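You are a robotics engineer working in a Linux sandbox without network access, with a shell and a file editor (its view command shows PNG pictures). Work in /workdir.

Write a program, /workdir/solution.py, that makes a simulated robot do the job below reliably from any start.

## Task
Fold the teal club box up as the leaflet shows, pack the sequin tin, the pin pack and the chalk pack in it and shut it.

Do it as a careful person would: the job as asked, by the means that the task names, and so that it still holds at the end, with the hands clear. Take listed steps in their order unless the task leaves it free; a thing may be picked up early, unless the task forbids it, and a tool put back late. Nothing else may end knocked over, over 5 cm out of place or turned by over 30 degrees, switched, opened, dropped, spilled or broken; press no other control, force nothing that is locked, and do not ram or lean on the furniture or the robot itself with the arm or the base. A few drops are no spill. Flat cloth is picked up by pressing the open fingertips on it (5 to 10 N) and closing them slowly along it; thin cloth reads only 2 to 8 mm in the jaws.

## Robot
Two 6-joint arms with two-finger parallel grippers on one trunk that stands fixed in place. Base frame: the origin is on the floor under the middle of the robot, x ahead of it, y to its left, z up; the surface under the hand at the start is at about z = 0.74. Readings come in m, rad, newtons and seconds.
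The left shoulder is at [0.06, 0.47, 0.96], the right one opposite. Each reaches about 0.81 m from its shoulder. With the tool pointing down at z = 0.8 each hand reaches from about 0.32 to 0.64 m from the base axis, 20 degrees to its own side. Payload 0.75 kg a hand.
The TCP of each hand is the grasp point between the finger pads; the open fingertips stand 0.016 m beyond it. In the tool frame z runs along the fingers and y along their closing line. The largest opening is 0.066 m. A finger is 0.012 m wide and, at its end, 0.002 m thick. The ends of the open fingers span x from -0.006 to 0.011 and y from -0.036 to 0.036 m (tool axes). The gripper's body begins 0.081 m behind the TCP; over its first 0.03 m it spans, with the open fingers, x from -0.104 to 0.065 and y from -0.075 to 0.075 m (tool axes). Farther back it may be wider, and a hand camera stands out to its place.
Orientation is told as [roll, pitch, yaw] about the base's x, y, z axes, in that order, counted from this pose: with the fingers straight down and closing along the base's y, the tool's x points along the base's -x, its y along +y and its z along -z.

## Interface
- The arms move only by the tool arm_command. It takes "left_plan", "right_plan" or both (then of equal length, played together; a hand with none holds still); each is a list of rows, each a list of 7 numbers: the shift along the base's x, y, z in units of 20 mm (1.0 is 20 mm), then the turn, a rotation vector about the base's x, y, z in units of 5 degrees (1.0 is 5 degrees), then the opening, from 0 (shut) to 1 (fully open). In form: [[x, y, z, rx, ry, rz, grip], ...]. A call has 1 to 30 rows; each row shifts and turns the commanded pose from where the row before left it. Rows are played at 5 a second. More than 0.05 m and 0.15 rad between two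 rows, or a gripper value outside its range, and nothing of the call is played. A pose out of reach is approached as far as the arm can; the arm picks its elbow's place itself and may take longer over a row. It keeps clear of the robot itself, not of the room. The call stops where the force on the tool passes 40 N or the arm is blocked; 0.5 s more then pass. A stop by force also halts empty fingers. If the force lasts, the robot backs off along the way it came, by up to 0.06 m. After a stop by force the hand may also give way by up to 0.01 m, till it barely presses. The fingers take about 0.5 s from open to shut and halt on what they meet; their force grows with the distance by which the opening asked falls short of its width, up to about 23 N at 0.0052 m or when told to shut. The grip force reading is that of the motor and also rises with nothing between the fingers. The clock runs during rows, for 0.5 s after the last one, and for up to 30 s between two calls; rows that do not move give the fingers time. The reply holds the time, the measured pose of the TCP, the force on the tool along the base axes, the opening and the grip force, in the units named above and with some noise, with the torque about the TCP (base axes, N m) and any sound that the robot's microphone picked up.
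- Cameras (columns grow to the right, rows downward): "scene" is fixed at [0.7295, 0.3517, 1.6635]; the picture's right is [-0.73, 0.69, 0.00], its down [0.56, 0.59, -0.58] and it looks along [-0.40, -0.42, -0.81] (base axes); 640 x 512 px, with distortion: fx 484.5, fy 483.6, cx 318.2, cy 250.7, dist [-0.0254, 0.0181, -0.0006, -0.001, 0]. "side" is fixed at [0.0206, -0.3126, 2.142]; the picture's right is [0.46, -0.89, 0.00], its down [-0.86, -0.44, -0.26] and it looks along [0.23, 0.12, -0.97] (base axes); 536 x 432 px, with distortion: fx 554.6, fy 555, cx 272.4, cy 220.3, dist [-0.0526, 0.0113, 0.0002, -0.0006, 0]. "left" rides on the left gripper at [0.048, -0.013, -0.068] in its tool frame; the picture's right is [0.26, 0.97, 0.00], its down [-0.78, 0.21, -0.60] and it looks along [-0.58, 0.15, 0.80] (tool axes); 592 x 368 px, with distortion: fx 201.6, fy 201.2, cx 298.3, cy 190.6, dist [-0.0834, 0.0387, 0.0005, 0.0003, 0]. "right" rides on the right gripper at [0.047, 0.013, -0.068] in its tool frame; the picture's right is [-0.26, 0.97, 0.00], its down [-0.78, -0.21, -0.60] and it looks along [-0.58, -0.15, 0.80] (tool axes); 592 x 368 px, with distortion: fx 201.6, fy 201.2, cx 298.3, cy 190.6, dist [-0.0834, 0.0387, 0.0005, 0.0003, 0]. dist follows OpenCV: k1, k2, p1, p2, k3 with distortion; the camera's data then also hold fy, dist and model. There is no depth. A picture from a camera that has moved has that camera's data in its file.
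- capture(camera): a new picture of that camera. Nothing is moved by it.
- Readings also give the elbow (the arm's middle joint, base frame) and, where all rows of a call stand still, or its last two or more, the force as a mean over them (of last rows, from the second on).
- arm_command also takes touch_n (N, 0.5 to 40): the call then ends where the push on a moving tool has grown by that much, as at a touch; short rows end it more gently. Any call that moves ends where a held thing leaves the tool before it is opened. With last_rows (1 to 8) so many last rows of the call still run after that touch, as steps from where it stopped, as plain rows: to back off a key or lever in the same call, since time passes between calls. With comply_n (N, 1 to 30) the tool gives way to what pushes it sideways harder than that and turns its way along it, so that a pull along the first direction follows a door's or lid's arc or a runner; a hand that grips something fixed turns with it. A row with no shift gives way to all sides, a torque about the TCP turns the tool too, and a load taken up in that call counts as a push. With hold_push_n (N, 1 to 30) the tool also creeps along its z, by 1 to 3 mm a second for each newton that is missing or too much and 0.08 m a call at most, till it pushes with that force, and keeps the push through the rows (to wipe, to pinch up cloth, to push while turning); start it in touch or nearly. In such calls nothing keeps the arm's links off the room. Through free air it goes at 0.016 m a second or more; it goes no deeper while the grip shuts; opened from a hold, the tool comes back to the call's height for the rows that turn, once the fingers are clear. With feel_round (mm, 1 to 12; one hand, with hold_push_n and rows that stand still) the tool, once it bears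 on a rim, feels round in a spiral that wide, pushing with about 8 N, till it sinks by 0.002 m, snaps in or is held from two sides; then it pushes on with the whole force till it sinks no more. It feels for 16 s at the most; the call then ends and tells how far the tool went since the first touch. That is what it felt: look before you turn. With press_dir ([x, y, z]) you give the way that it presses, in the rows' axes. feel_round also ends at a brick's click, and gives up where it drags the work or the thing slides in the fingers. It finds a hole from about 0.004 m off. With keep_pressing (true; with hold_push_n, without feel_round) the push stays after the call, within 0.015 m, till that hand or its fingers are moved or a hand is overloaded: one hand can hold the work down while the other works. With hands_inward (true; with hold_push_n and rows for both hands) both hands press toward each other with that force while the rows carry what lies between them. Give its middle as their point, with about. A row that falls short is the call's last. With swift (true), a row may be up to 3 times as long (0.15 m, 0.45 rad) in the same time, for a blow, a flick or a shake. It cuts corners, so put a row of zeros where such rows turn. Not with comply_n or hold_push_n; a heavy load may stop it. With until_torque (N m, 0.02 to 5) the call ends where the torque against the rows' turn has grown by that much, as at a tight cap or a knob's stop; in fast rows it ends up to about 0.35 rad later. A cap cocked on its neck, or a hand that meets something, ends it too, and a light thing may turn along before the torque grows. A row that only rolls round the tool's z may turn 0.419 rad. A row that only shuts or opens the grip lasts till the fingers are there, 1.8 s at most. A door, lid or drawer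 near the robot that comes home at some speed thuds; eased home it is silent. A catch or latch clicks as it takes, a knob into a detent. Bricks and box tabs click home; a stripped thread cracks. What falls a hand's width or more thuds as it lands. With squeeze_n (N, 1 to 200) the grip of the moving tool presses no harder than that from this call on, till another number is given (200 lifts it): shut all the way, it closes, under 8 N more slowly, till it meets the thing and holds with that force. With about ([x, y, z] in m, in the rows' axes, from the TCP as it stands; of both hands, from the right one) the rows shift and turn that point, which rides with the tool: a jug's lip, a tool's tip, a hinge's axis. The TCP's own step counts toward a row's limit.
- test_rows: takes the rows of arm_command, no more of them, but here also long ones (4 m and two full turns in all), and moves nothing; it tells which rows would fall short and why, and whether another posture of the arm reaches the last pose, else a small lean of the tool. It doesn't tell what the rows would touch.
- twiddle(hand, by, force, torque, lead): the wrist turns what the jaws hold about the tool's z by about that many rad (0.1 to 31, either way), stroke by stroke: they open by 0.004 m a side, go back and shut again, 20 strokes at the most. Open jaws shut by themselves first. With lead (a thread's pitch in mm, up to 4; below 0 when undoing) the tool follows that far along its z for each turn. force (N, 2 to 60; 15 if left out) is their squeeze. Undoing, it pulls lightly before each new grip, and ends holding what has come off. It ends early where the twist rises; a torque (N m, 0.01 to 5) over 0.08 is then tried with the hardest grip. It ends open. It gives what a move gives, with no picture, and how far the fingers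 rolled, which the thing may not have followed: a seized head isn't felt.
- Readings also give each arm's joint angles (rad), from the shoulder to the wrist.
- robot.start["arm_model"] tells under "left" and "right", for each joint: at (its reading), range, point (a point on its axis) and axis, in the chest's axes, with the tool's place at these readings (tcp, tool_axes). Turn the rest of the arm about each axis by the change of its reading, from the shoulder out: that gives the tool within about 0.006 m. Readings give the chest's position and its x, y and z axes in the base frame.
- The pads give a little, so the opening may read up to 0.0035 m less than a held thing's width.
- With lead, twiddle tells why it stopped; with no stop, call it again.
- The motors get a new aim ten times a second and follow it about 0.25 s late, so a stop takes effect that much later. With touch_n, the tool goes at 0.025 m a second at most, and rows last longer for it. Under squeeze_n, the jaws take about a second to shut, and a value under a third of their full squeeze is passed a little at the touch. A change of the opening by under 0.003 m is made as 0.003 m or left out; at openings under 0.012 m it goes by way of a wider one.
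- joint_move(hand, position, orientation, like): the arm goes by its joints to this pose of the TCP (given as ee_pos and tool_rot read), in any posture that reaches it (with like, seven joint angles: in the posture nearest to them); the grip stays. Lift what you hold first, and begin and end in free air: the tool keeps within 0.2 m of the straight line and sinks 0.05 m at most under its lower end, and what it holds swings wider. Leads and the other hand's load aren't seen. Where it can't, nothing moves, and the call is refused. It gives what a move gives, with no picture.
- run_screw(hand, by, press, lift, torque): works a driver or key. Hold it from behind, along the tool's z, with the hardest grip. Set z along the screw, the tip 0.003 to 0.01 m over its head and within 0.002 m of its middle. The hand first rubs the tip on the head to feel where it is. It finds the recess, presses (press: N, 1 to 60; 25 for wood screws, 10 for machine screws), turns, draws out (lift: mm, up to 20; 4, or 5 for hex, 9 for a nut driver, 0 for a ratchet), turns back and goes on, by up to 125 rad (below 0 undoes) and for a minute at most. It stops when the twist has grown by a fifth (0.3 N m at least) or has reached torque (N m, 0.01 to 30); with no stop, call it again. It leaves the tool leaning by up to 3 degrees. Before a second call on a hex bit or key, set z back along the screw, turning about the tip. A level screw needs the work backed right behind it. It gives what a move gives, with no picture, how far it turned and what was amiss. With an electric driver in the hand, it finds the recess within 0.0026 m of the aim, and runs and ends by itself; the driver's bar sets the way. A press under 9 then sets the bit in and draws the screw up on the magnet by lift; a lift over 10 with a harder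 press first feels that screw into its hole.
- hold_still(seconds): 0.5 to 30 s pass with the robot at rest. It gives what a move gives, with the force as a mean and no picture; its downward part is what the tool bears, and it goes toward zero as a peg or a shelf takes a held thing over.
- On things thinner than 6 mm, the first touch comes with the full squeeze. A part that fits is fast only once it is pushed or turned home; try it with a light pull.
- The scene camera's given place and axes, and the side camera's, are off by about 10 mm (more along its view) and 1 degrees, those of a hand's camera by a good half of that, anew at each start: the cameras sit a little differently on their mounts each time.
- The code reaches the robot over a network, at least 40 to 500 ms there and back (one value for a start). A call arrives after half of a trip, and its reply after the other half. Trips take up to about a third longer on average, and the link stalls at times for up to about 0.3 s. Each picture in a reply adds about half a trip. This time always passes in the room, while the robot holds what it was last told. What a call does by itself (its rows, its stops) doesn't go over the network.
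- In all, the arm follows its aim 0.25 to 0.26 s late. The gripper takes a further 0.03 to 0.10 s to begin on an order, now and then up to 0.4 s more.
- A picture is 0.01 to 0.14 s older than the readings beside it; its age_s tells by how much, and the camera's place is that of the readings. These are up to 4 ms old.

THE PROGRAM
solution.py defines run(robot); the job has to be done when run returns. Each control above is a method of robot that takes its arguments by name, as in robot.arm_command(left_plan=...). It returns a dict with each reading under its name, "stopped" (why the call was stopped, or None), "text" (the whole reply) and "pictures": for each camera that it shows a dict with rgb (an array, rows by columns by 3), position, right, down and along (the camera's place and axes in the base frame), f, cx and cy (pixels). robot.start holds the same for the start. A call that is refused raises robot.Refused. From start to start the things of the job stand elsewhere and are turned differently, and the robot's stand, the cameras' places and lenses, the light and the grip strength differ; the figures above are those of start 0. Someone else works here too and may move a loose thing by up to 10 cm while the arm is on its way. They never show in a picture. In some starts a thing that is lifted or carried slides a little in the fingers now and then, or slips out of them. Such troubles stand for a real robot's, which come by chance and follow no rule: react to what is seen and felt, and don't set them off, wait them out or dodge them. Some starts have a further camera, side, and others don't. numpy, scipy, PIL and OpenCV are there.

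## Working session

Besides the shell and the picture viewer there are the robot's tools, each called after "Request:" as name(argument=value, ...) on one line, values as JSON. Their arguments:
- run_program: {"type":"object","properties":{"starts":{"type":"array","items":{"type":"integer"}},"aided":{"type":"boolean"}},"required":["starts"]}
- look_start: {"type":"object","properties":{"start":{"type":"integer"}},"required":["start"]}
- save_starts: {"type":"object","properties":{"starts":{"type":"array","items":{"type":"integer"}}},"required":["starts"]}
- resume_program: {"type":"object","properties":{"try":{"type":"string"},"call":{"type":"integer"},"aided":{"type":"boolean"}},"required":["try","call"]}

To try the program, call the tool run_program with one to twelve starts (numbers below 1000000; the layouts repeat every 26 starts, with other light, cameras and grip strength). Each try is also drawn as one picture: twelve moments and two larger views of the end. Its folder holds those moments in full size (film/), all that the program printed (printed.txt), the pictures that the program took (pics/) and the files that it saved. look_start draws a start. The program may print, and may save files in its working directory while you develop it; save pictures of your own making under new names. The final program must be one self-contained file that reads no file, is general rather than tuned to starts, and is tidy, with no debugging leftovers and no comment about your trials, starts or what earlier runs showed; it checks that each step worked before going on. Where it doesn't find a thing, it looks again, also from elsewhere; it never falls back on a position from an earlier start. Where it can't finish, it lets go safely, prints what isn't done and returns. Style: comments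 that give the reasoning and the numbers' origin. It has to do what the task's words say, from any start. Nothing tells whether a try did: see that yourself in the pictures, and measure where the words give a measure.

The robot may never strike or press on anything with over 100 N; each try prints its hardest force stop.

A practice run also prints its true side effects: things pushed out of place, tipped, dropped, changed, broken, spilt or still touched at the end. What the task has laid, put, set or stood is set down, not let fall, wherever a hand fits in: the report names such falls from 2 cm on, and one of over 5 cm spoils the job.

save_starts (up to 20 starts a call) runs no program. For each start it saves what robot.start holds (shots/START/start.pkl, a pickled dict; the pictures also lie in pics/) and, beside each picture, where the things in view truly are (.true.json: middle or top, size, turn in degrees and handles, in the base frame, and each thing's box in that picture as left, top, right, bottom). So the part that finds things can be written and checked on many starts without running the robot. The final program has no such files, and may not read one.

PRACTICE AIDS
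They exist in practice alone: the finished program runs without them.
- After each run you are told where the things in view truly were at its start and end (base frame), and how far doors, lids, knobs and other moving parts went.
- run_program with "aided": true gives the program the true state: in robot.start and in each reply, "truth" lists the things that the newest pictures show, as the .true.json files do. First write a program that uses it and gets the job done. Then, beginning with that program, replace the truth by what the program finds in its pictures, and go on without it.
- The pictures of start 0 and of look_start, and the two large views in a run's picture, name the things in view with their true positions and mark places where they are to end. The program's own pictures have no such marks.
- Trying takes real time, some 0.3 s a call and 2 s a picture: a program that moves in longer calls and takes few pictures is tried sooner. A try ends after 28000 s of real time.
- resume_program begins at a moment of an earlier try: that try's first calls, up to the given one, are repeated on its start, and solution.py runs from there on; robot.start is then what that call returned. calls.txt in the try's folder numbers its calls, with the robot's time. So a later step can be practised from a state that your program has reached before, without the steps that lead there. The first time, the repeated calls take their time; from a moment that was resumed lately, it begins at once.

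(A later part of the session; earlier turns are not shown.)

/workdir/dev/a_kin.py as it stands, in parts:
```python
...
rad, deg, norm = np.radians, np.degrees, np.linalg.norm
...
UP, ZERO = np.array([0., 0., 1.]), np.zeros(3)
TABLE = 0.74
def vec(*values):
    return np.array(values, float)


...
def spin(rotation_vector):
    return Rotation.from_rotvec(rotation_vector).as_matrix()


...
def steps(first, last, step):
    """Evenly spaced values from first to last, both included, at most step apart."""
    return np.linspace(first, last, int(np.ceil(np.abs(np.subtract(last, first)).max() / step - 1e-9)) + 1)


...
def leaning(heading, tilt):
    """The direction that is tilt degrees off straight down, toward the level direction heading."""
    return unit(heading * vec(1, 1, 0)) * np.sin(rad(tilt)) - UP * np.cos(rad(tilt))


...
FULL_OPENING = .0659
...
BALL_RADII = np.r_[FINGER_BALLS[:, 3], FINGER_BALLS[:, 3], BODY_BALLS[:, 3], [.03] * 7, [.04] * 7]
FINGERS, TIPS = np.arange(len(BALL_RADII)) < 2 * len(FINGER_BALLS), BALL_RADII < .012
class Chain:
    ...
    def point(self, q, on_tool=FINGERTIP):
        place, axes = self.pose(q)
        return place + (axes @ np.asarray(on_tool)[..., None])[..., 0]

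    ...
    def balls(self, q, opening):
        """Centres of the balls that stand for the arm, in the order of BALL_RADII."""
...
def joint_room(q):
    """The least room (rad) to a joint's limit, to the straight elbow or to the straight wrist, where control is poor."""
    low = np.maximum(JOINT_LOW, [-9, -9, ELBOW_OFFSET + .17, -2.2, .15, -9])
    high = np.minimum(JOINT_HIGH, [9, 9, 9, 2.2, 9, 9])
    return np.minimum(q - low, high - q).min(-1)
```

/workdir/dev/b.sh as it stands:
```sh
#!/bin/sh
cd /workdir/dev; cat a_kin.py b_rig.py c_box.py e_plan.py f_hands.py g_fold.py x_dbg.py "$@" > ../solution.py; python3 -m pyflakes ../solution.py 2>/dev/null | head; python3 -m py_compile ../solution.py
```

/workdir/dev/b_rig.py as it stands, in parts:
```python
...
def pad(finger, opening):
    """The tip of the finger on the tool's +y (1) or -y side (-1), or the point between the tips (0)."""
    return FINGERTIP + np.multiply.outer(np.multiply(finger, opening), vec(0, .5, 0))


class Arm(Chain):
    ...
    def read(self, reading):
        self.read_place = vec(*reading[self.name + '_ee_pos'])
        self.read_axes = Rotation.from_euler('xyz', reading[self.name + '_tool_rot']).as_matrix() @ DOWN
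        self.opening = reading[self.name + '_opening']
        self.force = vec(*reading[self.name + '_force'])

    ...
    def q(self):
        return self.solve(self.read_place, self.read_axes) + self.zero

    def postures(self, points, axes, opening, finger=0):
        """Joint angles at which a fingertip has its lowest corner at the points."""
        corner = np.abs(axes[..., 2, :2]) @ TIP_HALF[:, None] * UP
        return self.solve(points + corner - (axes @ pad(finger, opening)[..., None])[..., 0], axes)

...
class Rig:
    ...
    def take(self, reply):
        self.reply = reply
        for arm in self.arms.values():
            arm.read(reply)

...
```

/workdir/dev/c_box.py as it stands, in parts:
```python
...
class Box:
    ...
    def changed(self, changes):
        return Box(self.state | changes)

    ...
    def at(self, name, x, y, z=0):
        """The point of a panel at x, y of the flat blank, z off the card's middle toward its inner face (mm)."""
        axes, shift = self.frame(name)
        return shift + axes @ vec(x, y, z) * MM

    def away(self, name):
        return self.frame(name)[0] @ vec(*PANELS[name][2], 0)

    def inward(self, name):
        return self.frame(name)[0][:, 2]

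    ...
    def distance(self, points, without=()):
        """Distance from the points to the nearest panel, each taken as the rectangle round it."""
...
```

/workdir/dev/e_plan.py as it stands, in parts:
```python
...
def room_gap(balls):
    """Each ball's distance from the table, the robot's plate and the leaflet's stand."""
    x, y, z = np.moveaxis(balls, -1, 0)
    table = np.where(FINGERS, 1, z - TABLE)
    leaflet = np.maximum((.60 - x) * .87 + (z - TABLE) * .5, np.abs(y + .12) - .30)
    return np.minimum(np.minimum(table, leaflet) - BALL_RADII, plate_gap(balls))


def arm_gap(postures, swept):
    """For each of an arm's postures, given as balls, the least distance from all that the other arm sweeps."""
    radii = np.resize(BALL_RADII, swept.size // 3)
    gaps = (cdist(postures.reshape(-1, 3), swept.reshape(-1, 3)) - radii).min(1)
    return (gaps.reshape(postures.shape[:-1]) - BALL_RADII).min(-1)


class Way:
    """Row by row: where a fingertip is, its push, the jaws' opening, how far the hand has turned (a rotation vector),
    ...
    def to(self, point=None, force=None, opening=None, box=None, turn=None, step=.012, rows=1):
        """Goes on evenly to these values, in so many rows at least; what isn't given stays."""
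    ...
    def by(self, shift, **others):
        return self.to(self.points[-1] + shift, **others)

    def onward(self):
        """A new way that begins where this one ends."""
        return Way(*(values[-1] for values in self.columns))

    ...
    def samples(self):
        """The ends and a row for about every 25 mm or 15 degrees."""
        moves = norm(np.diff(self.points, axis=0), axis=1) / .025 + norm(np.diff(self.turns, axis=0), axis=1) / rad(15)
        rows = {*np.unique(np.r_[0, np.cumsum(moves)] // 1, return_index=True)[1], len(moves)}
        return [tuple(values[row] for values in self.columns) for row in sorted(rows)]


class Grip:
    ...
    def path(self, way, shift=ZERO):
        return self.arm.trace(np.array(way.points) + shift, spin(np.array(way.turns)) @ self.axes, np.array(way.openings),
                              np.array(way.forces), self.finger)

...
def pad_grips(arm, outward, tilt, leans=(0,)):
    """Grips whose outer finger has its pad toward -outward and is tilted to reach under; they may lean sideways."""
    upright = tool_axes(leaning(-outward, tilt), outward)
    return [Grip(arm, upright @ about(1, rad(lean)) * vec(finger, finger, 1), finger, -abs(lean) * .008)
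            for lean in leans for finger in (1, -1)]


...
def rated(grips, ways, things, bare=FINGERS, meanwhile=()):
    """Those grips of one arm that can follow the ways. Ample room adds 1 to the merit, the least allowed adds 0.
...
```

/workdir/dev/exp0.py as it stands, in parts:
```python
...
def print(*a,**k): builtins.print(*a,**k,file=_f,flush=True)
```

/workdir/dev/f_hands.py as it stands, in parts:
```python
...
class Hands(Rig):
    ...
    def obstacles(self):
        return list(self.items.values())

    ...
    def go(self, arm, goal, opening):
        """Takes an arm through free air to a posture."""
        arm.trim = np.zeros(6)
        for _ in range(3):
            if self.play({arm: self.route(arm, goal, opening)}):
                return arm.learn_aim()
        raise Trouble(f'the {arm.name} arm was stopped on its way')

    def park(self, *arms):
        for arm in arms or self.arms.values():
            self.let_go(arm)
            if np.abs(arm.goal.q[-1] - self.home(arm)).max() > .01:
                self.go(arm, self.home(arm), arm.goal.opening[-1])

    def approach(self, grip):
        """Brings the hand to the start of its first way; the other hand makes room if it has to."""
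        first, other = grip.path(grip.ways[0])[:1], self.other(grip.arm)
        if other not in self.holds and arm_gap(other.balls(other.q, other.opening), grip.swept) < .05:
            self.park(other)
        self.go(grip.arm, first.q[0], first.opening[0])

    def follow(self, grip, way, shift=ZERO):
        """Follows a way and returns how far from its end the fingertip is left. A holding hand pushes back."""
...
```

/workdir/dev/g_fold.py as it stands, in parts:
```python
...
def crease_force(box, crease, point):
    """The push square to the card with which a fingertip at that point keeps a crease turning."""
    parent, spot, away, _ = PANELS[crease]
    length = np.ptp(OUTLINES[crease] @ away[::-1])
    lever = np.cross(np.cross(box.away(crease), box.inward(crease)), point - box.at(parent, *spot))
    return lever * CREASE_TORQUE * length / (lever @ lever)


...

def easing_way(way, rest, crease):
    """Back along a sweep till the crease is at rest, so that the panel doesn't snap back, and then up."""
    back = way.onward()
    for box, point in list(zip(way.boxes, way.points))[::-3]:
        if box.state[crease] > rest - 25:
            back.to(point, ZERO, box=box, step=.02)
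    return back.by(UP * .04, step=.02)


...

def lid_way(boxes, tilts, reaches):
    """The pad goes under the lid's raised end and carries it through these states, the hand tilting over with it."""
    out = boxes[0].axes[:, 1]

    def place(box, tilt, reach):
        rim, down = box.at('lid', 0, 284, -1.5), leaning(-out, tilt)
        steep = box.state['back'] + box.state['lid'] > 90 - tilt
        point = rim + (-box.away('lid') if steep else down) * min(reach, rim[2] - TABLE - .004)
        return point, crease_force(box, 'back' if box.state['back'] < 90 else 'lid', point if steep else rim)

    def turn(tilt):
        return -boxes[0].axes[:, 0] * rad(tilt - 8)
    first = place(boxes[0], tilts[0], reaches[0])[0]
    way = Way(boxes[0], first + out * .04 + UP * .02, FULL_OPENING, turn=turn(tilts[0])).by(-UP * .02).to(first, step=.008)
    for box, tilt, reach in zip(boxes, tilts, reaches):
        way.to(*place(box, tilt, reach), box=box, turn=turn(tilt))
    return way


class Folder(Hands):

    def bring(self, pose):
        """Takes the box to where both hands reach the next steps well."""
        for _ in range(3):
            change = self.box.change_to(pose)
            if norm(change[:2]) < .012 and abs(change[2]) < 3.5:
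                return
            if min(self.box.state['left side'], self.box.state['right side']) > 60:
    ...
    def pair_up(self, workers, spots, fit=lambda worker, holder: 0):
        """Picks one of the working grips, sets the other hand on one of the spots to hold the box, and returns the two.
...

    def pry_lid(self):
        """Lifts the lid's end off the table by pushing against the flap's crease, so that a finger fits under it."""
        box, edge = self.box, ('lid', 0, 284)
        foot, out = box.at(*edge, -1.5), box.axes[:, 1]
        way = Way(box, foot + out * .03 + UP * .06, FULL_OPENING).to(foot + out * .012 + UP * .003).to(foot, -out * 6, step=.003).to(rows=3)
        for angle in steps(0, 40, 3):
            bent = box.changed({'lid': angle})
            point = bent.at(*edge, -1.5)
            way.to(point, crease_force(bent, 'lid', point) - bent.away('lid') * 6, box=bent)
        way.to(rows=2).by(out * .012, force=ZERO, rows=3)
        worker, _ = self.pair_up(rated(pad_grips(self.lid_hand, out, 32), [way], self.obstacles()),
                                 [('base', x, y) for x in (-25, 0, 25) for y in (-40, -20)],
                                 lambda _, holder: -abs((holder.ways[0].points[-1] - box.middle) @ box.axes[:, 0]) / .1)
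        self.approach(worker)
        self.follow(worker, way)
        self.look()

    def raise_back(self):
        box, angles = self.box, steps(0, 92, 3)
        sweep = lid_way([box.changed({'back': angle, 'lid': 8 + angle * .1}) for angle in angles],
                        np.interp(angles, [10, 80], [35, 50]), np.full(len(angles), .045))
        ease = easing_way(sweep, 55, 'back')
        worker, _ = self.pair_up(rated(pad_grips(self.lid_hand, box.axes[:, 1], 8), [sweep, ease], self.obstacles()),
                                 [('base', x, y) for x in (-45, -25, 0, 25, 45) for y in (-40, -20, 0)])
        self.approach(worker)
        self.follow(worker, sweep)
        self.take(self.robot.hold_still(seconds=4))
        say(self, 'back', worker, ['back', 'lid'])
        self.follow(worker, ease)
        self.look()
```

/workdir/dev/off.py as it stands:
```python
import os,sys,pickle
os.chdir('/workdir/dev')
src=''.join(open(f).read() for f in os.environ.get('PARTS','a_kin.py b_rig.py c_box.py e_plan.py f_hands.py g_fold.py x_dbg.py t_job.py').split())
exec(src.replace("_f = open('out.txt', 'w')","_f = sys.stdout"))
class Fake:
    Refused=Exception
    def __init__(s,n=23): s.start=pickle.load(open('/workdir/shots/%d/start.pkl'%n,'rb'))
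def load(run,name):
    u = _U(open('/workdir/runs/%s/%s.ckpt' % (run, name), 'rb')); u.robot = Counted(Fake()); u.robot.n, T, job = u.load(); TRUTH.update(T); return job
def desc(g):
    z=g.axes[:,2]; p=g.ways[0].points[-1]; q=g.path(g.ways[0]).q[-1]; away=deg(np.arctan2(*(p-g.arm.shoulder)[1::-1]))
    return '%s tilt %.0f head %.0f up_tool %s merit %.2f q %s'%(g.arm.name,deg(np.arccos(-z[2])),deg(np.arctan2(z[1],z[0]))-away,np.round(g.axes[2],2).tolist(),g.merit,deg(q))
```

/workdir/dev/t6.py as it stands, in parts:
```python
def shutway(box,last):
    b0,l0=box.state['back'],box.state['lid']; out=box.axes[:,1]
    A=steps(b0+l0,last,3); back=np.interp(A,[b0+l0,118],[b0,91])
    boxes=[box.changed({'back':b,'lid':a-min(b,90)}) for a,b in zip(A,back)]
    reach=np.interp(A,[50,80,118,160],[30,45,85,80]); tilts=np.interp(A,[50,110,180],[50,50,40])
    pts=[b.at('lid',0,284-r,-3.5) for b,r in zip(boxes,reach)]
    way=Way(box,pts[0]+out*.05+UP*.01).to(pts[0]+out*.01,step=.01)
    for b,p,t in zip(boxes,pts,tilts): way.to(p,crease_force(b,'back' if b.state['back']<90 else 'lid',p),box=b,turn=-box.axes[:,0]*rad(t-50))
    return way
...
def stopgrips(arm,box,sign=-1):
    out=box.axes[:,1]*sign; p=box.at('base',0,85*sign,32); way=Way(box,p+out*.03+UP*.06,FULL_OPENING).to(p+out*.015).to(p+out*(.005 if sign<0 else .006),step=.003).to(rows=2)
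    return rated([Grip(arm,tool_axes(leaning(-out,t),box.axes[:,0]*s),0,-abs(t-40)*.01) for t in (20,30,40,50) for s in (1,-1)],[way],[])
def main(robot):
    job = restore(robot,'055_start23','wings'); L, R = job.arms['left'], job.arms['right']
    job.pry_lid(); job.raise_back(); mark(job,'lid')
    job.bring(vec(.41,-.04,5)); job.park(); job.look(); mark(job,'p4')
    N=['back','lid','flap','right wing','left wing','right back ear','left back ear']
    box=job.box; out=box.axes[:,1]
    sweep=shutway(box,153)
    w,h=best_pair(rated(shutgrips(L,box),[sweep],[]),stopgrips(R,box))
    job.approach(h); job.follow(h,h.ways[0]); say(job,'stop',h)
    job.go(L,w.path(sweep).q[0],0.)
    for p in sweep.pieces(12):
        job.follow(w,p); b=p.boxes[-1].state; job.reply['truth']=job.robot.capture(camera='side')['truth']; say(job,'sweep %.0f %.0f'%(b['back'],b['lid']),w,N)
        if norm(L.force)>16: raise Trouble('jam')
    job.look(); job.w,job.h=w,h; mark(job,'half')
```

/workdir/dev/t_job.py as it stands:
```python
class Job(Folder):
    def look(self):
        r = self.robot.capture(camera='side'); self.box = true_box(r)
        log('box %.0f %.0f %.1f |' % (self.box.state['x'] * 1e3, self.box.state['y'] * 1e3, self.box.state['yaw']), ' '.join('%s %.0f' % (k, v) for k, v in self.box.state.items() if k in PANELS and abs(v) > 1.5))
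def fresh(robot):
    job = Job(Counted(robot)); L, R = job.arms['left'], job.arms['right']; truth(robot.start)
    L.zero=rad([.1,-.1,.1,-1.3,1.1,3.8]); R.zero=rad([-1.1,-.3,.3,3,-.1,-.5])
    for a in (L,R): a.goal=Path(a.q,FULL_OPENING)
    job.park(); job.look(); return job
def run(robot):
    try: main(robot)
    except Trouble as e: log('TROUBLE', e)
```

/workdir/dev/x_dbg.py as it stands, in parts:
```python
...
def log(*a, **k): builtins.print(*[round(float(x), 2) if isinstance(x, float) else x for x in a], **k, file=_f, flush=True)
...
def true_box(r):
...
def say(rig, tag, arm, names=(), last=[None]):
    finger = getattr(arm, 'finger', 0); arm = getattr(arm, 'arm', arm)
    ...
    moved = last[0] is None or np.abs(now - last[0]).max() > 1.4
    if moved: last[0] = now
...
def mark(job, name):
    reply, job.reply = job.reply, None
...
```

```bash
cd /workdir; cat $(ls -d runs/*/ | tail -1)out.txt | cut -c1-220
```

```text
pair 1 328 2.0 left 1.0 1.0 128.71
hold 648s r tip -0.5 -19.0 2.8 | miss -0.4 1.0 -0.2 | F 1 -1 20 |  | box 418.1 -133.0 6.1 0.0
box 418 -133 6.1 | front 90 top 82 inner 97 lid 11 flap 69 right side 89 right front ear 90 right back ear 93 right wing 90 left side 89 left front ear 90 left back ear 98 left wing 86
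pair 1 206 0.72 left 0.11 0.61 51.98
hold 671s r tip -44.3 1.1 2.2 | miss 1.0 -2.0 -0.8 | F 3 2 18 |  | box 420.8 -156.0 6.0 0.0
back 687s l tip -0.4 93.3 158.1 | miss 8.1 10.1 4.9 | F -7 20 13 | 91.6 -6.6 | box 427.1 -170.4 3.6 0.0
box 427 -170 3.6 | front 90 top 82 inner 97 back 42 flap 67 right side 89 right front ear 90 right back ear 93 right wing 90 left side 89 left front ear 90 left back ear 98 left wing 86
=== mark lid call 204 691s
shift 697s r tip -84.9 -36.3 25.4 | miss 2.1 -1.3 0.4 | F 0 -0 1 | 88.8 88.9
shift 702s r tip -85.4 -36.3 23.3 | miss 5.3 -8.1 -1.6 | F -0 -4 1 | 88.8 90.0 | box 416.1 -51.0 2.1 0.0
shift 705s r tip -88.0 -29.0 95.8 | miss -0.2 -0.7 0.8 | F -0 0 -2 | 88.8 90.0 | box 413.9 -53.0 0.7 0.0
box 414 -53 0.7 | front 90 top 82 inner 97 back 62 lid 5 flap 126 right side 89 right front ear 90 right back ear 93 right wing 90 left side 90 left front ear 90 left back ear 98 left wing 86
shift 709s r tip -85.0 -35.3 24.3 | miss 1.5 -0.3 -0.7 | F -1 1 2 | 88.8 90.0
shift 711s r tip -85.1 -35.5 24.1 | miss 3.6 -6.3 -0.8 | F -0 -5 2 | 88.8 90.0 | box 414.9 -50.9 1.5 0.0
shift 714s r tip -89.1 -29.9 96.1 | miss -0.4 -0.8 1.1 | F -1 0 -1 | 88.8 90.0
box 415 -51 1.7 | front 90 top 82 inner 97 back 62 lid 5 flap 127 right side 89 right front ear 90 right back ear 93 right wing 90 left side 90 left front ear 90 left back ear 98 left wing 86
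box 416 -72 4.1 | front 90 top 82 inner 97 back 62 flap 75 right side 89 right front ear 90 right back ear 93 right wing 90 left side 90 left front ear 90 left back ear 98 left wing 86
=== mark p4 call 218 721s
pair 3 8 2.0 left 1.0 1.0 119.07
stop 730s r tip -0.9 -91.6 31.9 | miss -1.1 -1.7 -1.6 | F -1 -1 1 |  | box 416.4 -72.4 3.8 0.0
sweep 71 8 737s l tip -10.6 122.7 153.0 | miss -2.6 -0.6 -1.2 | F -2 2 -1 | 40.6 -0.2 75.3 89.7 86.4 92.5 97.9 | box 422.4 -74.8 3.2 0.0
sweep 89 25 740s l tip -10.8 57.1 114.3 | miss -3.8 -0.6 -2.7 | F -3 3 1 | 40.6 -0.2 75.3 89.7 86.4 92.5 97.9
sweep 91 60 744s l tip -11.5 22.5 80.3 | miss -4.8 1.5 -7.7 | F -2 2 1 | 40.6 -0.2 75.3 89.7 86.4 92.5 97.9
sweep 91 63 745s l tip -10.9 20.7 76.7 | miss -4.2 1.8 -8.2 | F -2 2 1 | 40.6 -0.2 75.3 89.7 86.4 92.5 97.9
box 423 -75 3.6 | front 90 top 82 inner 97 back 41 flap 75 right side 89 right front ear 90 right back ear 92 right wing 90 left side 90 left front ear 90 left back ear 98 left wing 86
=== mark half call 230 745s
```

```bash
cd /workdir; ls runs/056_start23/film; sed -n '186,206p' runs/056_start23/calls.txt | cut -c1-150; cat > /tmp/t.py <<'E'
import pickle
exec(open('/workdir/dev/off.py').read())
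f=open('/workdir/runs/056_start23/rec.pkl','rb'); job=load('055_start23','wings'); B=job.box
try:
    while True:
        for r in pickle.load(f):
            if 648<r['t']<675:
                a=job.arms[r['arm']]; p=a.point(r['q']+a.zero); print(r['arm'],r['t'],(p-B.middle)@B.axes*1000,r['F']@B.axes)
except EOFError: pass
E
python3 /tmp/t.py
```

```text
00_485s.png
01_515s.png
02_515s.png
03_542s.png
04_576s.png
05_608s.png
06_608s.png
07_645s.png
08_680s.png
09_717s.png
10_717s.png
11_746s.png
186 634.0 s hold_still
187 636.8 s arm_command
188 637.0 s capture
189 639.4 s arm_command
190 645.4 s arm_command
191 648.2 s arm_command
192 652.8 s arm_command
193 659.5 s arm_command
194 661.1 s arm_command
195 661.4 s capture
196 664.6 s arm_command
197 667.8 s arm_command
198 670.6 s arm_command
199 672.9 s arm_command
200 679.6 s arm_command
201 682.4 s arm_command
202 687.1 s hold_still
203 691.1 s arm_command
204 691.3 s capture
205 693.6 s arm_command
206 695.1 s arm_command
right 648.2 [ -0.4 -19.    3. ] [ 1.4 -0.7 20.2]
left 652.8 [ -0.3 285.4  76.6] [1.  0.2 0.9]
left 661.1 [ -0.6 233.4 116.4] [ 2.6 -1.7 -1.1]
right 661.1 [ -0.4 -19.    3. ] [ 0.1  1.9 21.1]
right 664.6 [  0.  -18.3  73.2] [ 0.5 -0.3 -1.2]
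right 667.8 [-42.4 -18.9  76.6] [ 2.   2.4 -1.9]
right 670.6 [-44.  -22.1   2.4] [ 2.6  2.2 18.3]
left 672.9 [ -1.5 286.2  44.7] [ 0.1 -0.5  0. ]
```

```bash
cd /workdir/dev; python3 - <<'E'
s=open('g_fold.py').read()
i=s.index('def lid_way'); j=s.index('class Folder')
s=s[:i]+'''def raising_way(box):
    """The pad wedges under the lid's far end, where the flap leans out, and carries it up; the hand tilts over with it.
    The two creases share the turn, but the back wall's has the longer lever and takes most of it."""
    out, way = box.axes[:, 1], None
    for angle in steps(box.state['back'], 92, 3):
        bent = box.changed({'back': angle, 'lid': max(box.state['lid'], min(angle * .6, 8 + angle * .1))})
        tilt, rim = np.interp(angle, [10, 80], [35, 50]), bent.at('lid', 0, 284, -1.5)
        steep = angle + bent.state['lid'] > 90 - tilt
        point = rim + (-bent.away('lid') if steep else leaning(-out, tilt)) * np.clip(rim[2] - TABLE - .01, 0, .045) * .999
        force = crease_force(bent, 'back', point if steep else rim) - bent.away('lid') * np.interp(angle, [8, 24], [6, 0])
        if not way:
            way = Way(box, point + out * .05 + UP * .05, FULL_OPENING).to(point + out * (.012 + .5 * (rim - point)[2]) + UP * .003)
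            way.to(point, -out * 6 * (angle < 8), step=.004).to(rows=3)
        way.to(point, force, box=bent, turn=-box.axes[:, 0] * rad(tilt - 35))
    return way


'''+s[j:]
i=s.index('    def pry_lid')
s=s[:i]+'''    def raise_back(self):
        sweep = raising_way(self.box)
        ease = easing_way(sweep, 60, 'back').by(self.box.axes[:, 1] * .06, step=.02)
        worker, _ = self.pair_up(rated(pad_grips(self.lid_hand, self.box.axes[:, 1], 35), [sweep, ease], self.obstacles()),
                                 [('base', x, y) for x in (-45, -25, 0, 25, 45) for y in (-40, -20, 0)])
        self.approach(worker)
        self.follow(worker, sweep)
        self.take(self.robot.hold_still(seconds=4))
        say(self, 'back', worker, ['back', 'lid'])
        self.follow(worker, ease)
        self.park(worker.arm)
        self.look()
'''
s=s.replace(' * .999','').replace("easing_way(sweep, 60, 'back').by(self.box.axes[:, 1] * .06, step=.02)","easing_way(sweep, 50, 'back', self.box.axes[:, 1] * .06)")
s=s.replace("def easing_way(way, rest, crease):","def easing_way(way, rest, crease, away=UP * .04):").replace("return back.by(UP * .04, step=.02)","return back.by(away, step=.02)")
open('g_fold.py','w').write(s)
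s=open('t_job.py').read()
s=s.replace("r = self.robot.capture(camera='side'); self.box = true_box(r)","r = {'truth': sum((self.robot.capture(camera=c)['truth'] for c in ('scene', 'side')), [])}; self.box = true_box(r)")
open('t_job.py','w').write(s)
s=open('t6.py').read()
s=s.replace("job.pry_lid(); ","")
s=s.replace("job.reply['truth']=job.robot.capture(camera='side')['truth']; say","job.reply['truth']=job.robot.capture(camera='scene')['truth']; say")
s=s[:s.index("    job.look(); job.w")]+'''    job.look(); job.w,job.h=w,h; mark(job,'half')
    tuck(job)
def tuckways(box,w=.043,t=25):
    out=box.axes[:,1]; c=out*np.cos(rad(t))+UP*np.sin(rad(t))
    def low(a,f):
        b=box.changed({'back':88,'lid':92-a,'flap':f}); n=-b.inward('lid')
        p=b.at('flap',0,282.5,-1.5); d=b.away('flap'); s=((b.at('lid',0,282.5,-1.5)-p-c*w)@n)/(d@n)
        return b,p+d*s
    a0=180-box.state['back']-box.state['lid']; f0=box.state['flap']
    b,p=low(a0,f0-25); take=Way(box,p-out*.02+UP*.06,w).to(p+UP*.012).to(p,step=.004)
    b,p=low(a0-4,f0-8); take.to(p,-UP*1.5,step=.004).to(rows=2)
    push=take.onward()
    for a,f in zip(np.linspace(a0-4,19,10),np.linspace(f0-8,114,10)):
        b,p=low(a,f); push.to(p,out*np.interp(f,[f0,f0+25],[2,6])-UP*1.,box=b)
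    push.to(rows=2); down=push.onward()
    for a in steps(19,10.5,1.5):
        b,p=low(a,114-(19-a)*.7); down.to(p,out*6-UP*2,box=b)
    out_=down.onward().to(vec(*box.at('base',0,-89)[:2],p[2]),-UP*2,step=.004)
    home=out_.onward().to(box.at('base',0,-89,50-w*np.sin(rad(t))),-UP*4,step=.004).to(force=-UP*10,rows=3).to(rows=3)
    up=home.onward().by(UP*.003,force=ZERO,rows=3).by(UP*.02-out*.005,step=.004)
    return [take,push,down,out_,home,up,up.onward().by(UP*.08-out*.04)]
def tuck(job):
    L,R=job.arms['left'],job.arms['right']; box=job.box; out=box.axes[:,1]; w,h=job.w,job.h
    N=['back','lid','flap','right wing','left wing','right back ear','left back ear']
    def see(tag,g): job.reply['truth']=job.robot.capture(camera='scene')['truth']+job.robot.capture(camera='right')['truth']; say(job,tag,g,N)
    ways=tuckways(box); gs=rated(pad_grips(R,-out,25),ways,[]); log([(g.finger,g.merit,arm_gap(L.balls(L.q,0.),g.swept)) for g in gs])
    g=max(gs,key=lambda g:g.merit)
    job.follow(h,h.ways[0].onward().by(-out*.04+UP*.01).by(-out*.03+UP*.05))
    job.approach=lambda grip: job.go(grip.arm,grip.path(grip.ways[0]).q[0],grip.path(grip.ways[0]).opening[0])
    job.approach(g); job.follow(g,ways[0]); see('take',g)
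    job.follow(w,w.ways[0].onward().by(UP*.02+out*.02,force=ZERO).by(out*.07+UP*.02))
    s=max(stopgrips(L,box,1),key=lambda g:g.merit); job.approach(s); job.follow(s,s.ways[0].to(box.at('base',0,85,32),step=.002)); see('stop',s); del job.approach
    job.g,job.s=g,s; mark(job,'taken')
    for n,way in zip('push down out home up away'.split(),ways[1:]): job.follow(g,way); see(n,g)
    job.follow(s,s.ways[0].onward().by(out*.03).by(UP*.06)); job.park(); job.look()
    job.take(job.robot.hold_still(seconds=20)); job.look()
'''
open('t6.py','w').write(s)
E
./b.sh t_job.py t6.py; cat > /tmp/t.py <<'E'
import os; os.environ['PARTS']='a_kin.py b_rig.py c_box.py e_plan.py f_hands.py g_fold.py x_dbg.py t_job.py t6.py'
exec(open('/workdir/dev/off.py').read())
job=load('055_start23','wings'); B=job.box; L,R=job.arms['left'],job.arms['right']
w=raising_way(B); print([g.merit for g in rated(pad_grips(L,B.axes[:,1],35),[w,easing_way(w,50,'back',B.axes[:,1]*.06)],[])])
B=B.changed(dict(x=.41,y=-.04,yaw=5,back=90,lid=63)); W=tuckways(B)
for w in W: print([np.round(((p-B.middle)@B.axes*1000)[1:]).tolist() for p in w.points[::4]+w.points[-1:]])
print([(g.finger,g.merit) for g in rated(pad_grips(R,-B.axes[:,1],25),W,[])],[g.merit for g in stopgrips(L,B,1)])
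E
python3 /tmp/t.py
```

```text
[]
[[-120.0, 165.0], [-104.0, 126.0], [-100.0, 108.0], [-93.0, 96.0], [-87.0, 87.0], [-87.0, 87.0]]
[[-87.0, 87.0], [-77.0, 80.0], [-66.0, 71.0], [-60.0, 67.0], [-60.0, 67.0]]
[[-60.0, 67.0], [-63.0, 60.0], [-65.0, 52.0]]
[[-65.0, 52.0], [-81.0, 52.0], [-89.0, 52.0]]
[[-89.0, 52.0], [-89.0, 50.0], [-89.0, 50.0]]
[[-89.0, 50.0], [-90.0, 56.0], [-93.0, 70.0], [-94.0, 73.0]]
[[-94.0, 73.0], [-114.0, 113.0], [-134.0, 153.0], [-134.0, 153.0]]
[(1, np.float64(0.3589583835028183)), (-1, np.float64(1.0))] [np.float64(0.8), np.float64(0.8), np.float64(0.9), np.float64(0.9), np.float64(1.0), np.float64(1.0), np.float64(0.9), np.float64(0.9)]
```

```bash
cd /workdir/dev; sed -i 's/50-w\*np.sin(rad(t))/50-w*1000*np.sin(rad(t))/; s/steps(19,10.5,1.5)/steps(19,11.5,1.5)/' t6.py; cat >> off.py <<'E'
def why(g,ways,bare=FINGERS):
    arm=g.arm
    for i,way in enumerate(ways):
        for box,point,opening,force,turn in way.samples():
            q=arm.postures(point,spin(turn)@g.axes,opening,g.finger); b=arm.balls(q,opening); d=np.where(bare,1,box.distance(b)-BALL_RADII); r=room_gap(b)
            print(i,(point-box.middle)@box.axes*1000,'q',deg(q),'room %.2f'%joint_room(q),'box %.0f@%d'%(d.min()*1e3,d.argmin()),'room %.0f@%d'%(r.min()*1e3,r.argmin()))
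E
cat > /tmp/t.py <<'E'
import os; os.environ['PARTS']='a_kin.py b_rig.py c_box.py e_plan.py f_hands.py g_fold.py x_dbg.py t_job.py t6.py'
exec(open('/workdir/dev/off.py').read())
job=load('055_start23','wings'); B=job.box; L,R=job.arms['left'],job.arms['right']
w=raising_way(B); W=[w,easing_way(w,50,'back',B.axes[:,1]*.06)]
why(pad_grips(L,B.axes[:,1],35)[0],W); why(pad_grips(L,B.axes[:,1],35)[1],W[:1])
E
python3 /tmp/t.py
```

```text
0 [  0.  334.   48.5] q [ 28.9  21.9 117.9  59.4  33.2 -14.4] room 0.43 box 110@22 room 101@18
0 [  0. 315.  25.] q [ 31.3  26.8 115.5  63.6  30.7 -17.2] room 0.39 box 80@22 room 78@18
0 [ -0.  302.3   9.3] q [ 32.8  30.1 113.6  66.3  29.3 -19. ] room 0.36 box 61@22 room 62@18
0 [ -0.  280.5   9.5] q [ 35.3  31.7 110.1  64.1  28.7 -14.2] room 0.35 box 39@22 room 62@18
0 [ -0.  258.7  14.9] q [ 37.6  32.7 106.5  60.3  28.6  -7.8] room 0.35 box 11@22 room 68@18
0 [ -0.  246.2  29.4] q [ 38.6  31.7 104.7  57.6  29.6  -3.5] room 0.37 box -2@22 room 81@18
0 [  0.  238.   48.8] q [ 39.1  29.8 103.6  55.3  30.9   0.2] room 0.39 box 6@22 room 99@18
0 [ -0.  226.5  69.2] q [ 39.7  28.3 101.8  53.4  32.4   3.8] room 0.42 box 9@22 room 118@18
0 [  0.  213.   88.3] q [40.6 27.3 99.5 51.6 33.7  7.4] room 0.44 box 14@22 room 135@18
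0 [ -0.  197.5 105.9] q [41.6 27.  96.6 49.9 35.  10.9] room 0.46 box 19@22 room 151@18
0 [  0.  176.7 124.6] q [42.9 27.2 92.8 49.  36.  14.1] room 0.48 box 29@22 room 167@18
0 [ -0.  162.3 134.2] q [43.8 27.9 90.1 48.8 36.4 15.9] room 0.49 box 35@22 room 174@18
0 [  0.  139.  145.6] q [45.1 29.6 85.6 48.6 36.8 18.3] room 0.49 box 41@22 room 180@39
0 [ -0.  122.5 151. ] q [46.1 31.2 82.4 48.5 36.9 19.7] room 0.49 box 44@22 room 180@39
0 [  0.   96.9 155.6] q [47.5 34.1 77.2 48.6 36.7 21.6] room 0.49 box 50@22 room 180@39
0 [  0.   79.6 156.2] q [48.4 36.4 73.5 48.7 36.5 22.7] room 0.49 box 55@22 room 180@39
0 [ -0.   53.8 153.6] q [50.  41.1 65.6 44.7 37.6 28.4] room 0.51 box 62@22 room 180@39
0 [ -0.   45.4 151.8] q [50.5 42.8 62.8 43.4 38.  30.2] room 0.48 box 64@22 room 180@39
1 [ -0.   45.4 151.8] q [50.5 42.8 62.8 43.4 38.  30.2] room 0.48 box 64@22 room 180@39
1 [  0.   71.  155.8] q [49.  37.9 70.9 47.4 36.8 24.7] room 0.49 box 57@22 room 180@39
1 [  0.   96.9 155.6] q [47.2 33.8 78.4 51.6 35.9 18.6] room 0.48 box 51@22 room 180@39
1 [ -0.  122.5 151. ] q [45.4 30.5 85.2 56.2 35.2 12.1] room 0.46 box 45@22 room 180@39
1 [  0.  147.  142.3] q [43.5 28.1 91.3 61.1 34.7  5. ] room 0.46 box 42@22 room 172@18
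1 [ -0.  169.7 129.6] q [41.5 26.6 96.7 66.3 34.5 -2.5] room 0.45 box 37@22 room 160@18
1 [ -0.  190.  113.3] q [ 39.7  26.1 101.4  71.7  34.4 -10.4] room 0.45 box 29@22 room 143@18
1 [  0.  213.   88.3] q [ 37.4  26.8 106.4  78.9  34.6 -20.9] room 0.45 box 23@22 room 118@18
1 [  0.  228.   88.3] q [ 35.8  25.4 108.9  79.8  35.5 -23.3] room 0.47 box 37@22 room 118@18
1 [  0.  258.   88.3] q [ 32.4  22.8 113.7  80.8  37.5 -27.5] room 0.50 box 62@15 room 118@18
1 [  0.  273.   88.3] q [ 30.6  21.7 115.9  80.9  38.6 -29.4] room 0.52 box 72@14 room 118@18
0 [  0.  334.   48.5] q [ 29.3  21.4 118.9  60.1  32.7 165.1] room 0.17 box 110@22 room 101@24
0 [  0. 315.  25.] q [ 31.7  26.3 116.4  64.5  30.2 162.2] room 0.22 box 80@22 room 78@14
0 [ -0.  302.3   9.3] q [ 33.3  29.7 114.5  67.3  28.8 160.3] room 0.26 box 61@22 room 62@14
0 [ -0.  280.5   9.5] q [ 35.8  31.3 111.1  65.1  28.2 165.1] room 0.17 box 39@22 room 62@14
0 [ -0.  258.7  14.9] q [ 38.1  32.2 107.4  61.1  28.1 171.7] room 0.06 box 11@22 room 68@14
0 [ -0.  246.2  29.4] q [ 39.1  31.3 105.6  58.3  29.  176.1] room -0.02 box -2@22 room 81@14
0 [  0.  238.   48.8] q [ 39.6  29.4 104.5  55.9  30.4 179.9] room -0.09 box 6@22 room 99@14
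0 [ -0.  226.5  69.2] q [  40.2   27.8  102.8   53.9   31.8 -176.5] room -0.03 box 9@22 room 118@14
0 [  0.  213.   88.3] q [  41.1   26.8  100.4   52.    33.2 -172.8] room 0.04 box 14@22 room 133@24
0 [ -0.  197.5 105.9] q [  42.1   26.4   97.5   50.2   34.4 -169.1] room 0.10 box 19@22 room 146@24
0 [  0.  176.7 124.6] q [  43.4   26.7   93.7   49.3   35.4 -165.9] room 0.16 box 29@22 room 159@24
0 [ -0.  162.3 134.2] q [  44.2   27.4   91.1   49.1   35.9 -164.2] room 0.19 box 35@22 room 166@24
0 [  0.  139.  145.6] q [  45.6   29.    86.6   48.8   36.2 -161.8] room 0.23 box 41@22 room 175@24
0 [ -0.  122.5 151. ] q [  46.5   30.6   83.4   48.7   36.3 -160.3] room 0.26 box 44@22 room 179@24
0 [  0.   96.9 155.6] q [  48.    33.5   78.2   48.8   36.1 -158.5] room 0.29 box 50@22 room 180@39
0 [  0.   79.6 156.2] q [  48.9   35.9   74.5   49.    35.8 -157.4] room 0.31 box 55@22 room 180@39
0 [ -0.   53.8 153.6] q [  50.5   40.4   66.7   44.9   36.9 -151.7] room 0.41 box 62@22 room 180@39
0 [ -0.   45.4 151.8] q [  51.    42.1   64.    43.6   37.4 -149.9] room 0.44 box 64@22 room 180@39
```

```bash
cd /workdir/dev; python3 - <<'E'
s=open('g_fold.py').read()
s=s.replace("def raising_way(box):","def raising_way(box, x):").replace("[35, 50]), bent.at('lid', 0, 284, -1.5)","[35, 50]), bent.at('lid', x, 284, -1.5)")
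s=s.replace("np.clip(rim[2] - TABLE - .01, 0, .045)","np.clip((rim[2] - TABLE - .01) * .6, 0, .045)")
s=s.replace('''        sweep = raising_way(self.box)
        ease = easing_way(sweep, 50, 'back', self.box.axes[:, 1] * .06)
        worker, _ = self.pair_up(rated(pad_grips(self.lid_hand, self.box.axes[:, 1], 35), [sweep, ease], self.obstacles()),
                                 [('base', x, y) for x in (-45, -25, 0, 25, 45) for y in (-40, -20, 0)])
        self.approach(worker)
''','''        out, workers = self.box.axes[:, 1], []
        for x in (-12, 0, 12):
            sweep = raising_way(self.box, x)
            workers += rated(pad_grips(self.lid_hand, out, 35), [sweep, easing_way(sweep, 50, 'back', out * .06)], self.obstacles())
        worker, _ = self.pair_up(workers, [('base', x, y) for x in (-45, -25, 0, 25, 45) for y in (-40, -20, 0)])
        sweep, ease = worker.ways
        self.approach(worker)
''')
open('g_fold.py','w').write(s)
E
./b.sh t_job.py t6.py
```

```text
(no output)
```

Request:
resume_program(try="055_start23", call=188, aided=true)

```text
start 23: the program ran to its end; ended at 797 s after 70 calls; force stops 0; side effects: none; picture: runs/057_start23/film.png
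truly, at the start (base frame, m): teal club box middle [0.392, -0.147, 0.741], turned -6.0 degrees; sequin tin middle [0.557, -0.383, 0.75], turned -59.0 degrees; teal club box inside top [0.392, -0.145, 0.743], turned -6.0 degrees; pin pack middle [0.311, -0.419, 0.75], turned -86.0 degrees; chalk pack middle [0.303, 0.243, 0.749], turned -34.0 degrees; teal club box left lid wing middle [0.313, 0.071, 0.741], turned to 0.0 degrees (shut 90.0, open 0.0); teal club box left back ear middle [0.293, -0.031, 0.741], turned to 0.0 degrees (shut 90.0, open 0.0); teal club box lid middle [0.413, 0.058, 0.741], turned to 0.0 degrees (shut 90.0, open 0.0); teal club box back wall middle [0.403, -0.042, 0.741], turned to -0.0 degrees (shut 90.0, open 0.0); teal club box inner wall middle [0.376, -0.306, 0.741], turned to 0.0 degrees (shut 90.0, open 0.0); teal club box left side middle [0.282, -0.136, 0.741], turned to 0.0 degrees (shut 90.0, open 0.0); teal club box lid flap middle [0.423, 0.154, 0.741], turned to 0.0 degrees (shut 90.0, open 0.0); teal club box wall top middle [0.378, -0.28, 0.741], turned to -0.0 degrees (shut 90.0, open 0.0); teal club box front wall middle [0.381, -0.252, 0.741], turned to -0.0 degrees (shut 90.0, open 0.0); teal club box right front ear middle [0.491, -0.265, 0.741], turned to -0.0 degrees (shut 90.0, open 0.0); teal club box right lid wing middle [0.513, 0.051, 0.741], turned to 0.0 degrees (shut 90.0, open 0.0)
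truly, at the end (base frame, m): teal club box middle [0.42, -0.072, 0.741], turned 4.0 degrees; sequin tin middle [0.557, -0.383, 0.75], turned -59.0 degrees; teal club box inside top [0.42, -0.07, 0.743], turned 4.0 degrees; pin pack middle [0.311, -0.419, 0.75], turned -86.0 degrees; chalk pack middle [0.284, 0.246, 0.749], turned -40.0 degrees; white lead middle [0.38, 0.503, 0.743]; white plug middle [0.359, 0.599, 0.746], turned 0.0 degrees; white plug middle [0.401, 0.599, 0.746], turned 0.0 degrees; teal club box left front ear middle [0.368, -0.154, 0.766], turned to 89.6 degrees (shut 90.0, open 0.0); teal club box wall top middle [0.425, -0.15, 0.79], turned to 81.6 degrees (shut 90.0, open 0.0); teal club box front wall middle [0.426, -0.154, 0.766], turned to 89.5 degrees (shut 90.0, open 0.0); teal club box inner wall middle [0.425, -0.147, 0.767], turned to 97.5 degrees (shut 90.0, open 0.0); teal club box right front ear middle [0.483, -0.146, 0.766], turned to 89.6 degrees (shut 90.0, open 0.0); teal club box left side middle [0.333, -0.078, 0.766], turned to 89.3 degrees (shut 90.0, open 0.0); teal club box lid flap middle [0.417, -0.026, 0.927], turned to 69.4 degrees (shut 90.0, open 0.0); teal club box lid middle [0.414, 0.016, 0.853], turned to 54.6 degrees (shut 90.0, open 0.0)
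truly, parts that move: teal club box left lid wing turns from 90 (shut) to 0 (open) degrees: 0 at the start, 0 to 87.2 on the way, 86.5 at the end; teal club box left back ear turns from 90 (shut) to 0 (open) degrees: 0 at the start, 0 to 119.7 on the way, 89.3 at the end; teal club box lid turns from 90 (shut) to 0 (open) degrees: 0 at the start, -9 to 90.8 on the way, 54.6 at the end; teal club box back wall turns from 90 (shut) to 0 (open) degrees: -0 at the start, -0 to 91.6 on the way, 52.5 at the end; teal club box inner wall turns from 90 (shut) to 0 (open) degrees: 0 at the start, 0 to 97.5 on the way, 97.5 at the end; teal club box left side turns from 90 (shut) to 0 (open) degrees: 0 at the start, 0 to 89.3 on the way, 89.3 at the end; teal club box lid flap turns from 90 (shut) to 0 (open) degrees: 0 at the start, 0 to 114.8 on the way, 69.4 at the end; teal club box wall top turns from 90 (shut) to 0 (open) degrees: -0 at the start, -0 to 81.6 on the way, 81.6 at the end
```

```bash
cd /workdir; cat $(ls -d runs/*/ | tail -1)out.txt | cut -c1-220
```

```text
pair 3 206 0.87 left 0.26 0.61 45.76
hold 650s r tip -45.3 -20.2 2.0 | miss 0.2 -0.2 -1.0 | F -0 -0 20 |  | box 418.6 -133.0 5.9 0.0
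back 670s l tip -11.3 97.3 155.3 | miss 16.3 16.3 2.1 | F -8 23 14 | 91.6 -9.0 | box 433.1 -168.7 2.9 0.0
box 433 -169 2.9 | front 90 top 82 inner 97 back 32 lid -9 flap 65 right side 89 right front ear 90 right back ear 93 right wing 90 left side 89 left front ear 90 left back ear 98 left wing 86
=== mark lid call 199 678s
shift 684s r tip -86.1 -35.2 25.5 | miss 0.9 -0.0 0.6 | F 0 1 0 | 88.7 88.9
shift 689s r tip -85.7 -35.6 24.7 | miss -0.1 -2.8 -0.3 | F -2 -3 0 | 88.7 89.3 | box 409.2 -43.0 4.6 0.0
shift 692s r tip -86.2 -34.5 96.3 | miss 0.5 -1.0 1.3 | F 1 -1 -0 | 88.7 89.3
box 410 -42 4.8 | front 90 top 82 inner 97 back 32 lid -9 flap 58 right side 89 right front ear 90 right back ear 93 right wing 90 left side 89 left front ear 90 left back ear 98 left wing 86
box 410 -42 5.0 | front 90 top 82 inner 97 back 32 lid -2 flap 58 right side 89 right front ear 90 right back ear 93 right wing 90 left side 89 left front ear 90 left back ear 98 left wing 86
=== mark p4 call 209 698s
pair 3 8 2.0 left 1.0 1.0 119.07
stop 706s r tip -0.5 -91.2 32.7 | miss -0.8 -1.2 -0.7 | F -2 -1 1 | 
sweep 44 4 714s l tip -2.6 219.0 129.8 | miss 5.4 3.9 5.9 | F -0 4 2 | 31.9 1.3 58.4 89.7 86.5 93.0 98.1 | box 415.3 -53.6 4.0 10.0
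sweep 67 15 718s l tip -6.0 120.9 150.8 | miss -2.3 -0.2 -0.3 | F -2 3 -1 | 31.9 3.6 58.4 89.7 86.5 93.0 98.1 | box 414.0 -45.4 5.0 0.0
sweep 91 28 721s l tip -5.4 51.5 110.5 | miss 1.3 2.7 -1.7 | F -2 6 2 | 90.8 23.1 58.4 89.7 86.5 97.2 97.9 | box 416.0 -39.7 4.5 13.0
sweep 91 63 725s l tip -6.6 28.9 78.8 | miss 1.1 5.0 -6.2 | F -1 5 1 | 91.0 61.3 58.4 89.7 87.2 97.2 101.7 | box 418.0 -49.0 4.2 0.0
box 418 -49 4.2 | front 90 top 82 inner 98 back 91 lid 61 flap 58 right side 89 right front ear 90 right back ear 97 right wing 90 left side 89 left front ear 90 left back ear 102 left wing 87
=== mark half call 222 725s
[(1, np.float64(0.17848392425421622), np.float64(0.03179274618268993)), (-1, np.float64(1.0), np.float64(0.0316378451012652))]
take 737s r tip -0.7 -101.9 92.6 | miss 2.6 -7.8 -1.4 | F -2 -3 2 | 90.5 62.6 75.9 89.7 87.2 93.0 98.0 | box 418.3 -49.0 6.0 0.0
stop 746s l tip 3.6 90.7 29.3 | miss 4.0 7.6 -4.3 | F -2 5 1 | 89.1 63.3 78.1 89.7 87.2 93.0 98.0 | box 418.7 -47.0 4.5 0.0
=== mark taken call 232 746s
push 750s r tip -0.6 -85.9 71.7 | miss 12.6 -18.9 2.9 | F -2 -14 6 | 87.1 90.4 114.8 88.7 87.2 89.3 89.4 | box 429.2 -41.0 5.4 19.0
down 752s r tip -0.3 -93.4 57.6 | miss 14.6 -18.3 2.6 | F 1 -15 7 | 87.0 90.7 110.0 88.5 87.2 89.3 89.4 | box 431.0 -37.7 5.0 13.0
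out 755s r tip 0.7 -98.2 54.9 | miss 4.9 -7.5 -0.1 | F 1 -3 -0 | 86.7 85.8 105.9 88.5 87.2 89.3 89.3 | box 422.0 -47.0 4.2 7.0
home 759s r tip 0.3 -108.5 26.1 | miss 3.6 -15.4 -7.2 | F 1 -5 3 | 87.1 90.0 95.9 88.5 87.2 89.3 89.4 | box 421.0 -44.7 4.2 0.0
up 762s r tip 0.5 -104.6 56.3 | miss 3.6 -8.5 0.0 | F 2 -4 -0 | 85.9 79.4 97.9 88.5 87.2 89.3 89.3 | box 421.0 -46.7 4.2 0.0
away 766s r tip -1.0 -112.5 137.1 | miss -0.7 0.0 0.8 | F -1 -0 -1 | 58.7 55.1 69.4 88.5 86.6 88.5 89.3 | box 420.6 -70.3 3.9 0.0
box 420 -72 3.9 | front 90 top 82 inner 98 back 59 lid 55 flap 69 right side 89 right front ear 90 right back ear 88 right wing 88 left side 89 left front ear 90 left back ear 89 left wing 87
box 420 -72 3.9 | front 90 top 82 inner 98 back 59 lid 55 flap 69 right side 89 right front ear 90 right back ear 88 right wing 88 left side 89 left front ear 90 left back ear 89 left wing 87
```

```bash
cd /workdir/dev; sed -i 's/\* .6, 0, .045)/* .6, 0, .026)/' g_fold.py; python3 - <<'E'
s=open('t6.py').read()
i=s.index('def tuckways'); j=s.index('def tuck(job)')
s=s[:i]+'''def tuckways(box,w=.052,d=28):
    out=box.axes[:,1]
    def low(a,f,back):
        b=box.changed({'back':back,'lid':180-back-a,'flap':f}); p=b.at('flap',0,282.5+d,-1.5)
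        t=deg(np.arcsin((b.at('lid',0,282.5,-1.5)-p)@-b.inward('lid')/w))-a
        return b,p,box.axes[:,0]*rad(t-15)
    a0=180-box.state['back']-box.state['lid']; f0=box.state['flap']; b0=box.state['back']
    b,p,t=low(a0,f0,b0); p=p-b.away('lid')*-.006
    take=Way(box,p-out*.02+UP*.06,w,turn=t).to(p+UP*.012).to(p,step=.004)
    b,p,t=low(a0-4,f0,b0); take.to(p+b.away('lid')*.004,-UP*1.5,turn=t,step=.004).to(rows=2)
    push=take.onward()
    for a,f,k in zip(np.linspace(a0-4,20,10),np.linspace(f0,112,10),np.linspace(b0,87,10)):
        b,p,t=low(a,f,k); push.to(p,out*np.interp(f,[f0,f0+25],[2,5])-UP*1.5,box=b,turn=t)
    push.to(rows=2); down=push.onward()
    for a in steps(20,11.5,1.5):
        b,p,t=low(a,112-(20-a)*.7,87); down.to(p,out*5-UP*2,box=b,turn=t)
    out_=down.onward().to(vec(*box.at('base',0,-87)[:2],p[2]),-UP*2,step=.004)
    home=out_.onward().to(box.at('base',0,-87,50-w*1000*np.sin(rad(15)+t@box.axes[:,0])),-UP*4,step=.004).to(force=-UP*10,rows=3).to(rows=3)
    up=home.onward().by(UP*.003,force=ZERO,rows=3).by(UP*.02-out*.005,step=.004)
    return [take,push,down,out_,home,up,up.onward().by(UP*.08-out*.04)]
'''+s[j:]
s=s.replace("pad_grips(R,-out,25)","pad_grips(R,-out,15)").replace("box.at('base',0,85*sign,32)","box.at('base',0,85*sign,32 if sign<0 else 42)").replace("s.ways[0].to(box.at('base',0,85,32),step=.002)","s.ways[0].to(box.at('base',0,89,42),step=.002)")
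s=s.replace("[30,45,85,80]","[30,45,85,90]").replace("[50,50,40]","[50,50,45]").replace("shutway(box,153)","shutway(box,155)")
open('t6.py','w').write(s)
E
./b.sh t_job.py t6.py; cat > /tmp/t.py <<'E'
import os; os.environ['PARTS']='a_kin.py b_rig.py c_box.py e_plan.py f_hands.py g_fold.py x_dbg.py t_job.py t6.py'
exec(open('/workdir/dev/off.py').read())
job=load('057_start23','half'); B=job.box; L,R=job.arms['left'],job.arms['right']
W=tuckways(B); G=rated(pad_grips(R,-B.axes[:,1],15),W,[]); g=max(G,key=lambda g:g.merit)
for w in W:
    P=g.path(w); print([(np.round(((R.point(q,pad(g.finger,.052))-B.middle)@B.axes*1000)[1:]).tolist(),np.round(((R.point(q,pad(-g.finger,.052))-B.middle)@B.axes*1000)[1:]).tolist(),np.round(((b.at('lid',0,282.5)-B.middle)@B.axes*1000)[1:]).tolist()) for q,b in zip(P.q[[0,-1]],[w.boxes[0],w.boxes[-1]])])
print([(g.finger,g.merit,arm_gap(L.balls(L.q,0.),g.swept[:4])) for g in G],[g.merit for g in stopgrips(L,B,1)])
E
python3 /tmp/t.py
```

```text
[([-105.0, 169.0], [-53.0, 170.0], [-54.0, 119.0]), ([-87.0, 97.0], [-35.0, 101.0], [-54.0, 119.0])]
[([-87.0, 97.0], [-35.0, 101.0], [-54.0, 119.0]), ([-60.0, 73.0], [-9.0, 84.0], [-60.0, 100.0])]
[([-60.0, 73.0], [-9.0, 84.0], [-60.0, 100.0]), ([-65.0, 51.0], [-17.0, 71.0], [-66.0, 78.0])]
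[([-65.0, 51.0], [-17.0, 71.0], [-66.0, 78.0]), ([-87.0, 51.0], [-39.0, 71.0], [-66.0, 78.0])]
[([-87.0, 51.0], [-39.0, 71.0], [-66.0, 78.0]), ([-87.0, 31.0], [-39.0, 51.0], [-66.0, 78.0])]
[([-87.0, 31.0], [-39.0, 51.0], [-66.0, 78.0]), ([-92.0, 54.0], [-44.0, 74.0], [-66.0, 78.0])]
[([-92.0, 54.0], [-44.0, 74.0], [-66.0, 78.0]), ([-132.0, 134.0], [-84.0, 154.0], [-66.0, 78.0])]
[(1, np.float64(0.6056098031080772), np.float64(0.007494324554473266)), (-1, np.float64(1.0), np.float64(0.007048501502540962))] [np.float64(0.8), np.float64(0.8), np.float64(0.9), np.float64(0.9), np.float64(1.0), np.float64(1.0), np.float64(0.9), np.float64(0.9)]
```

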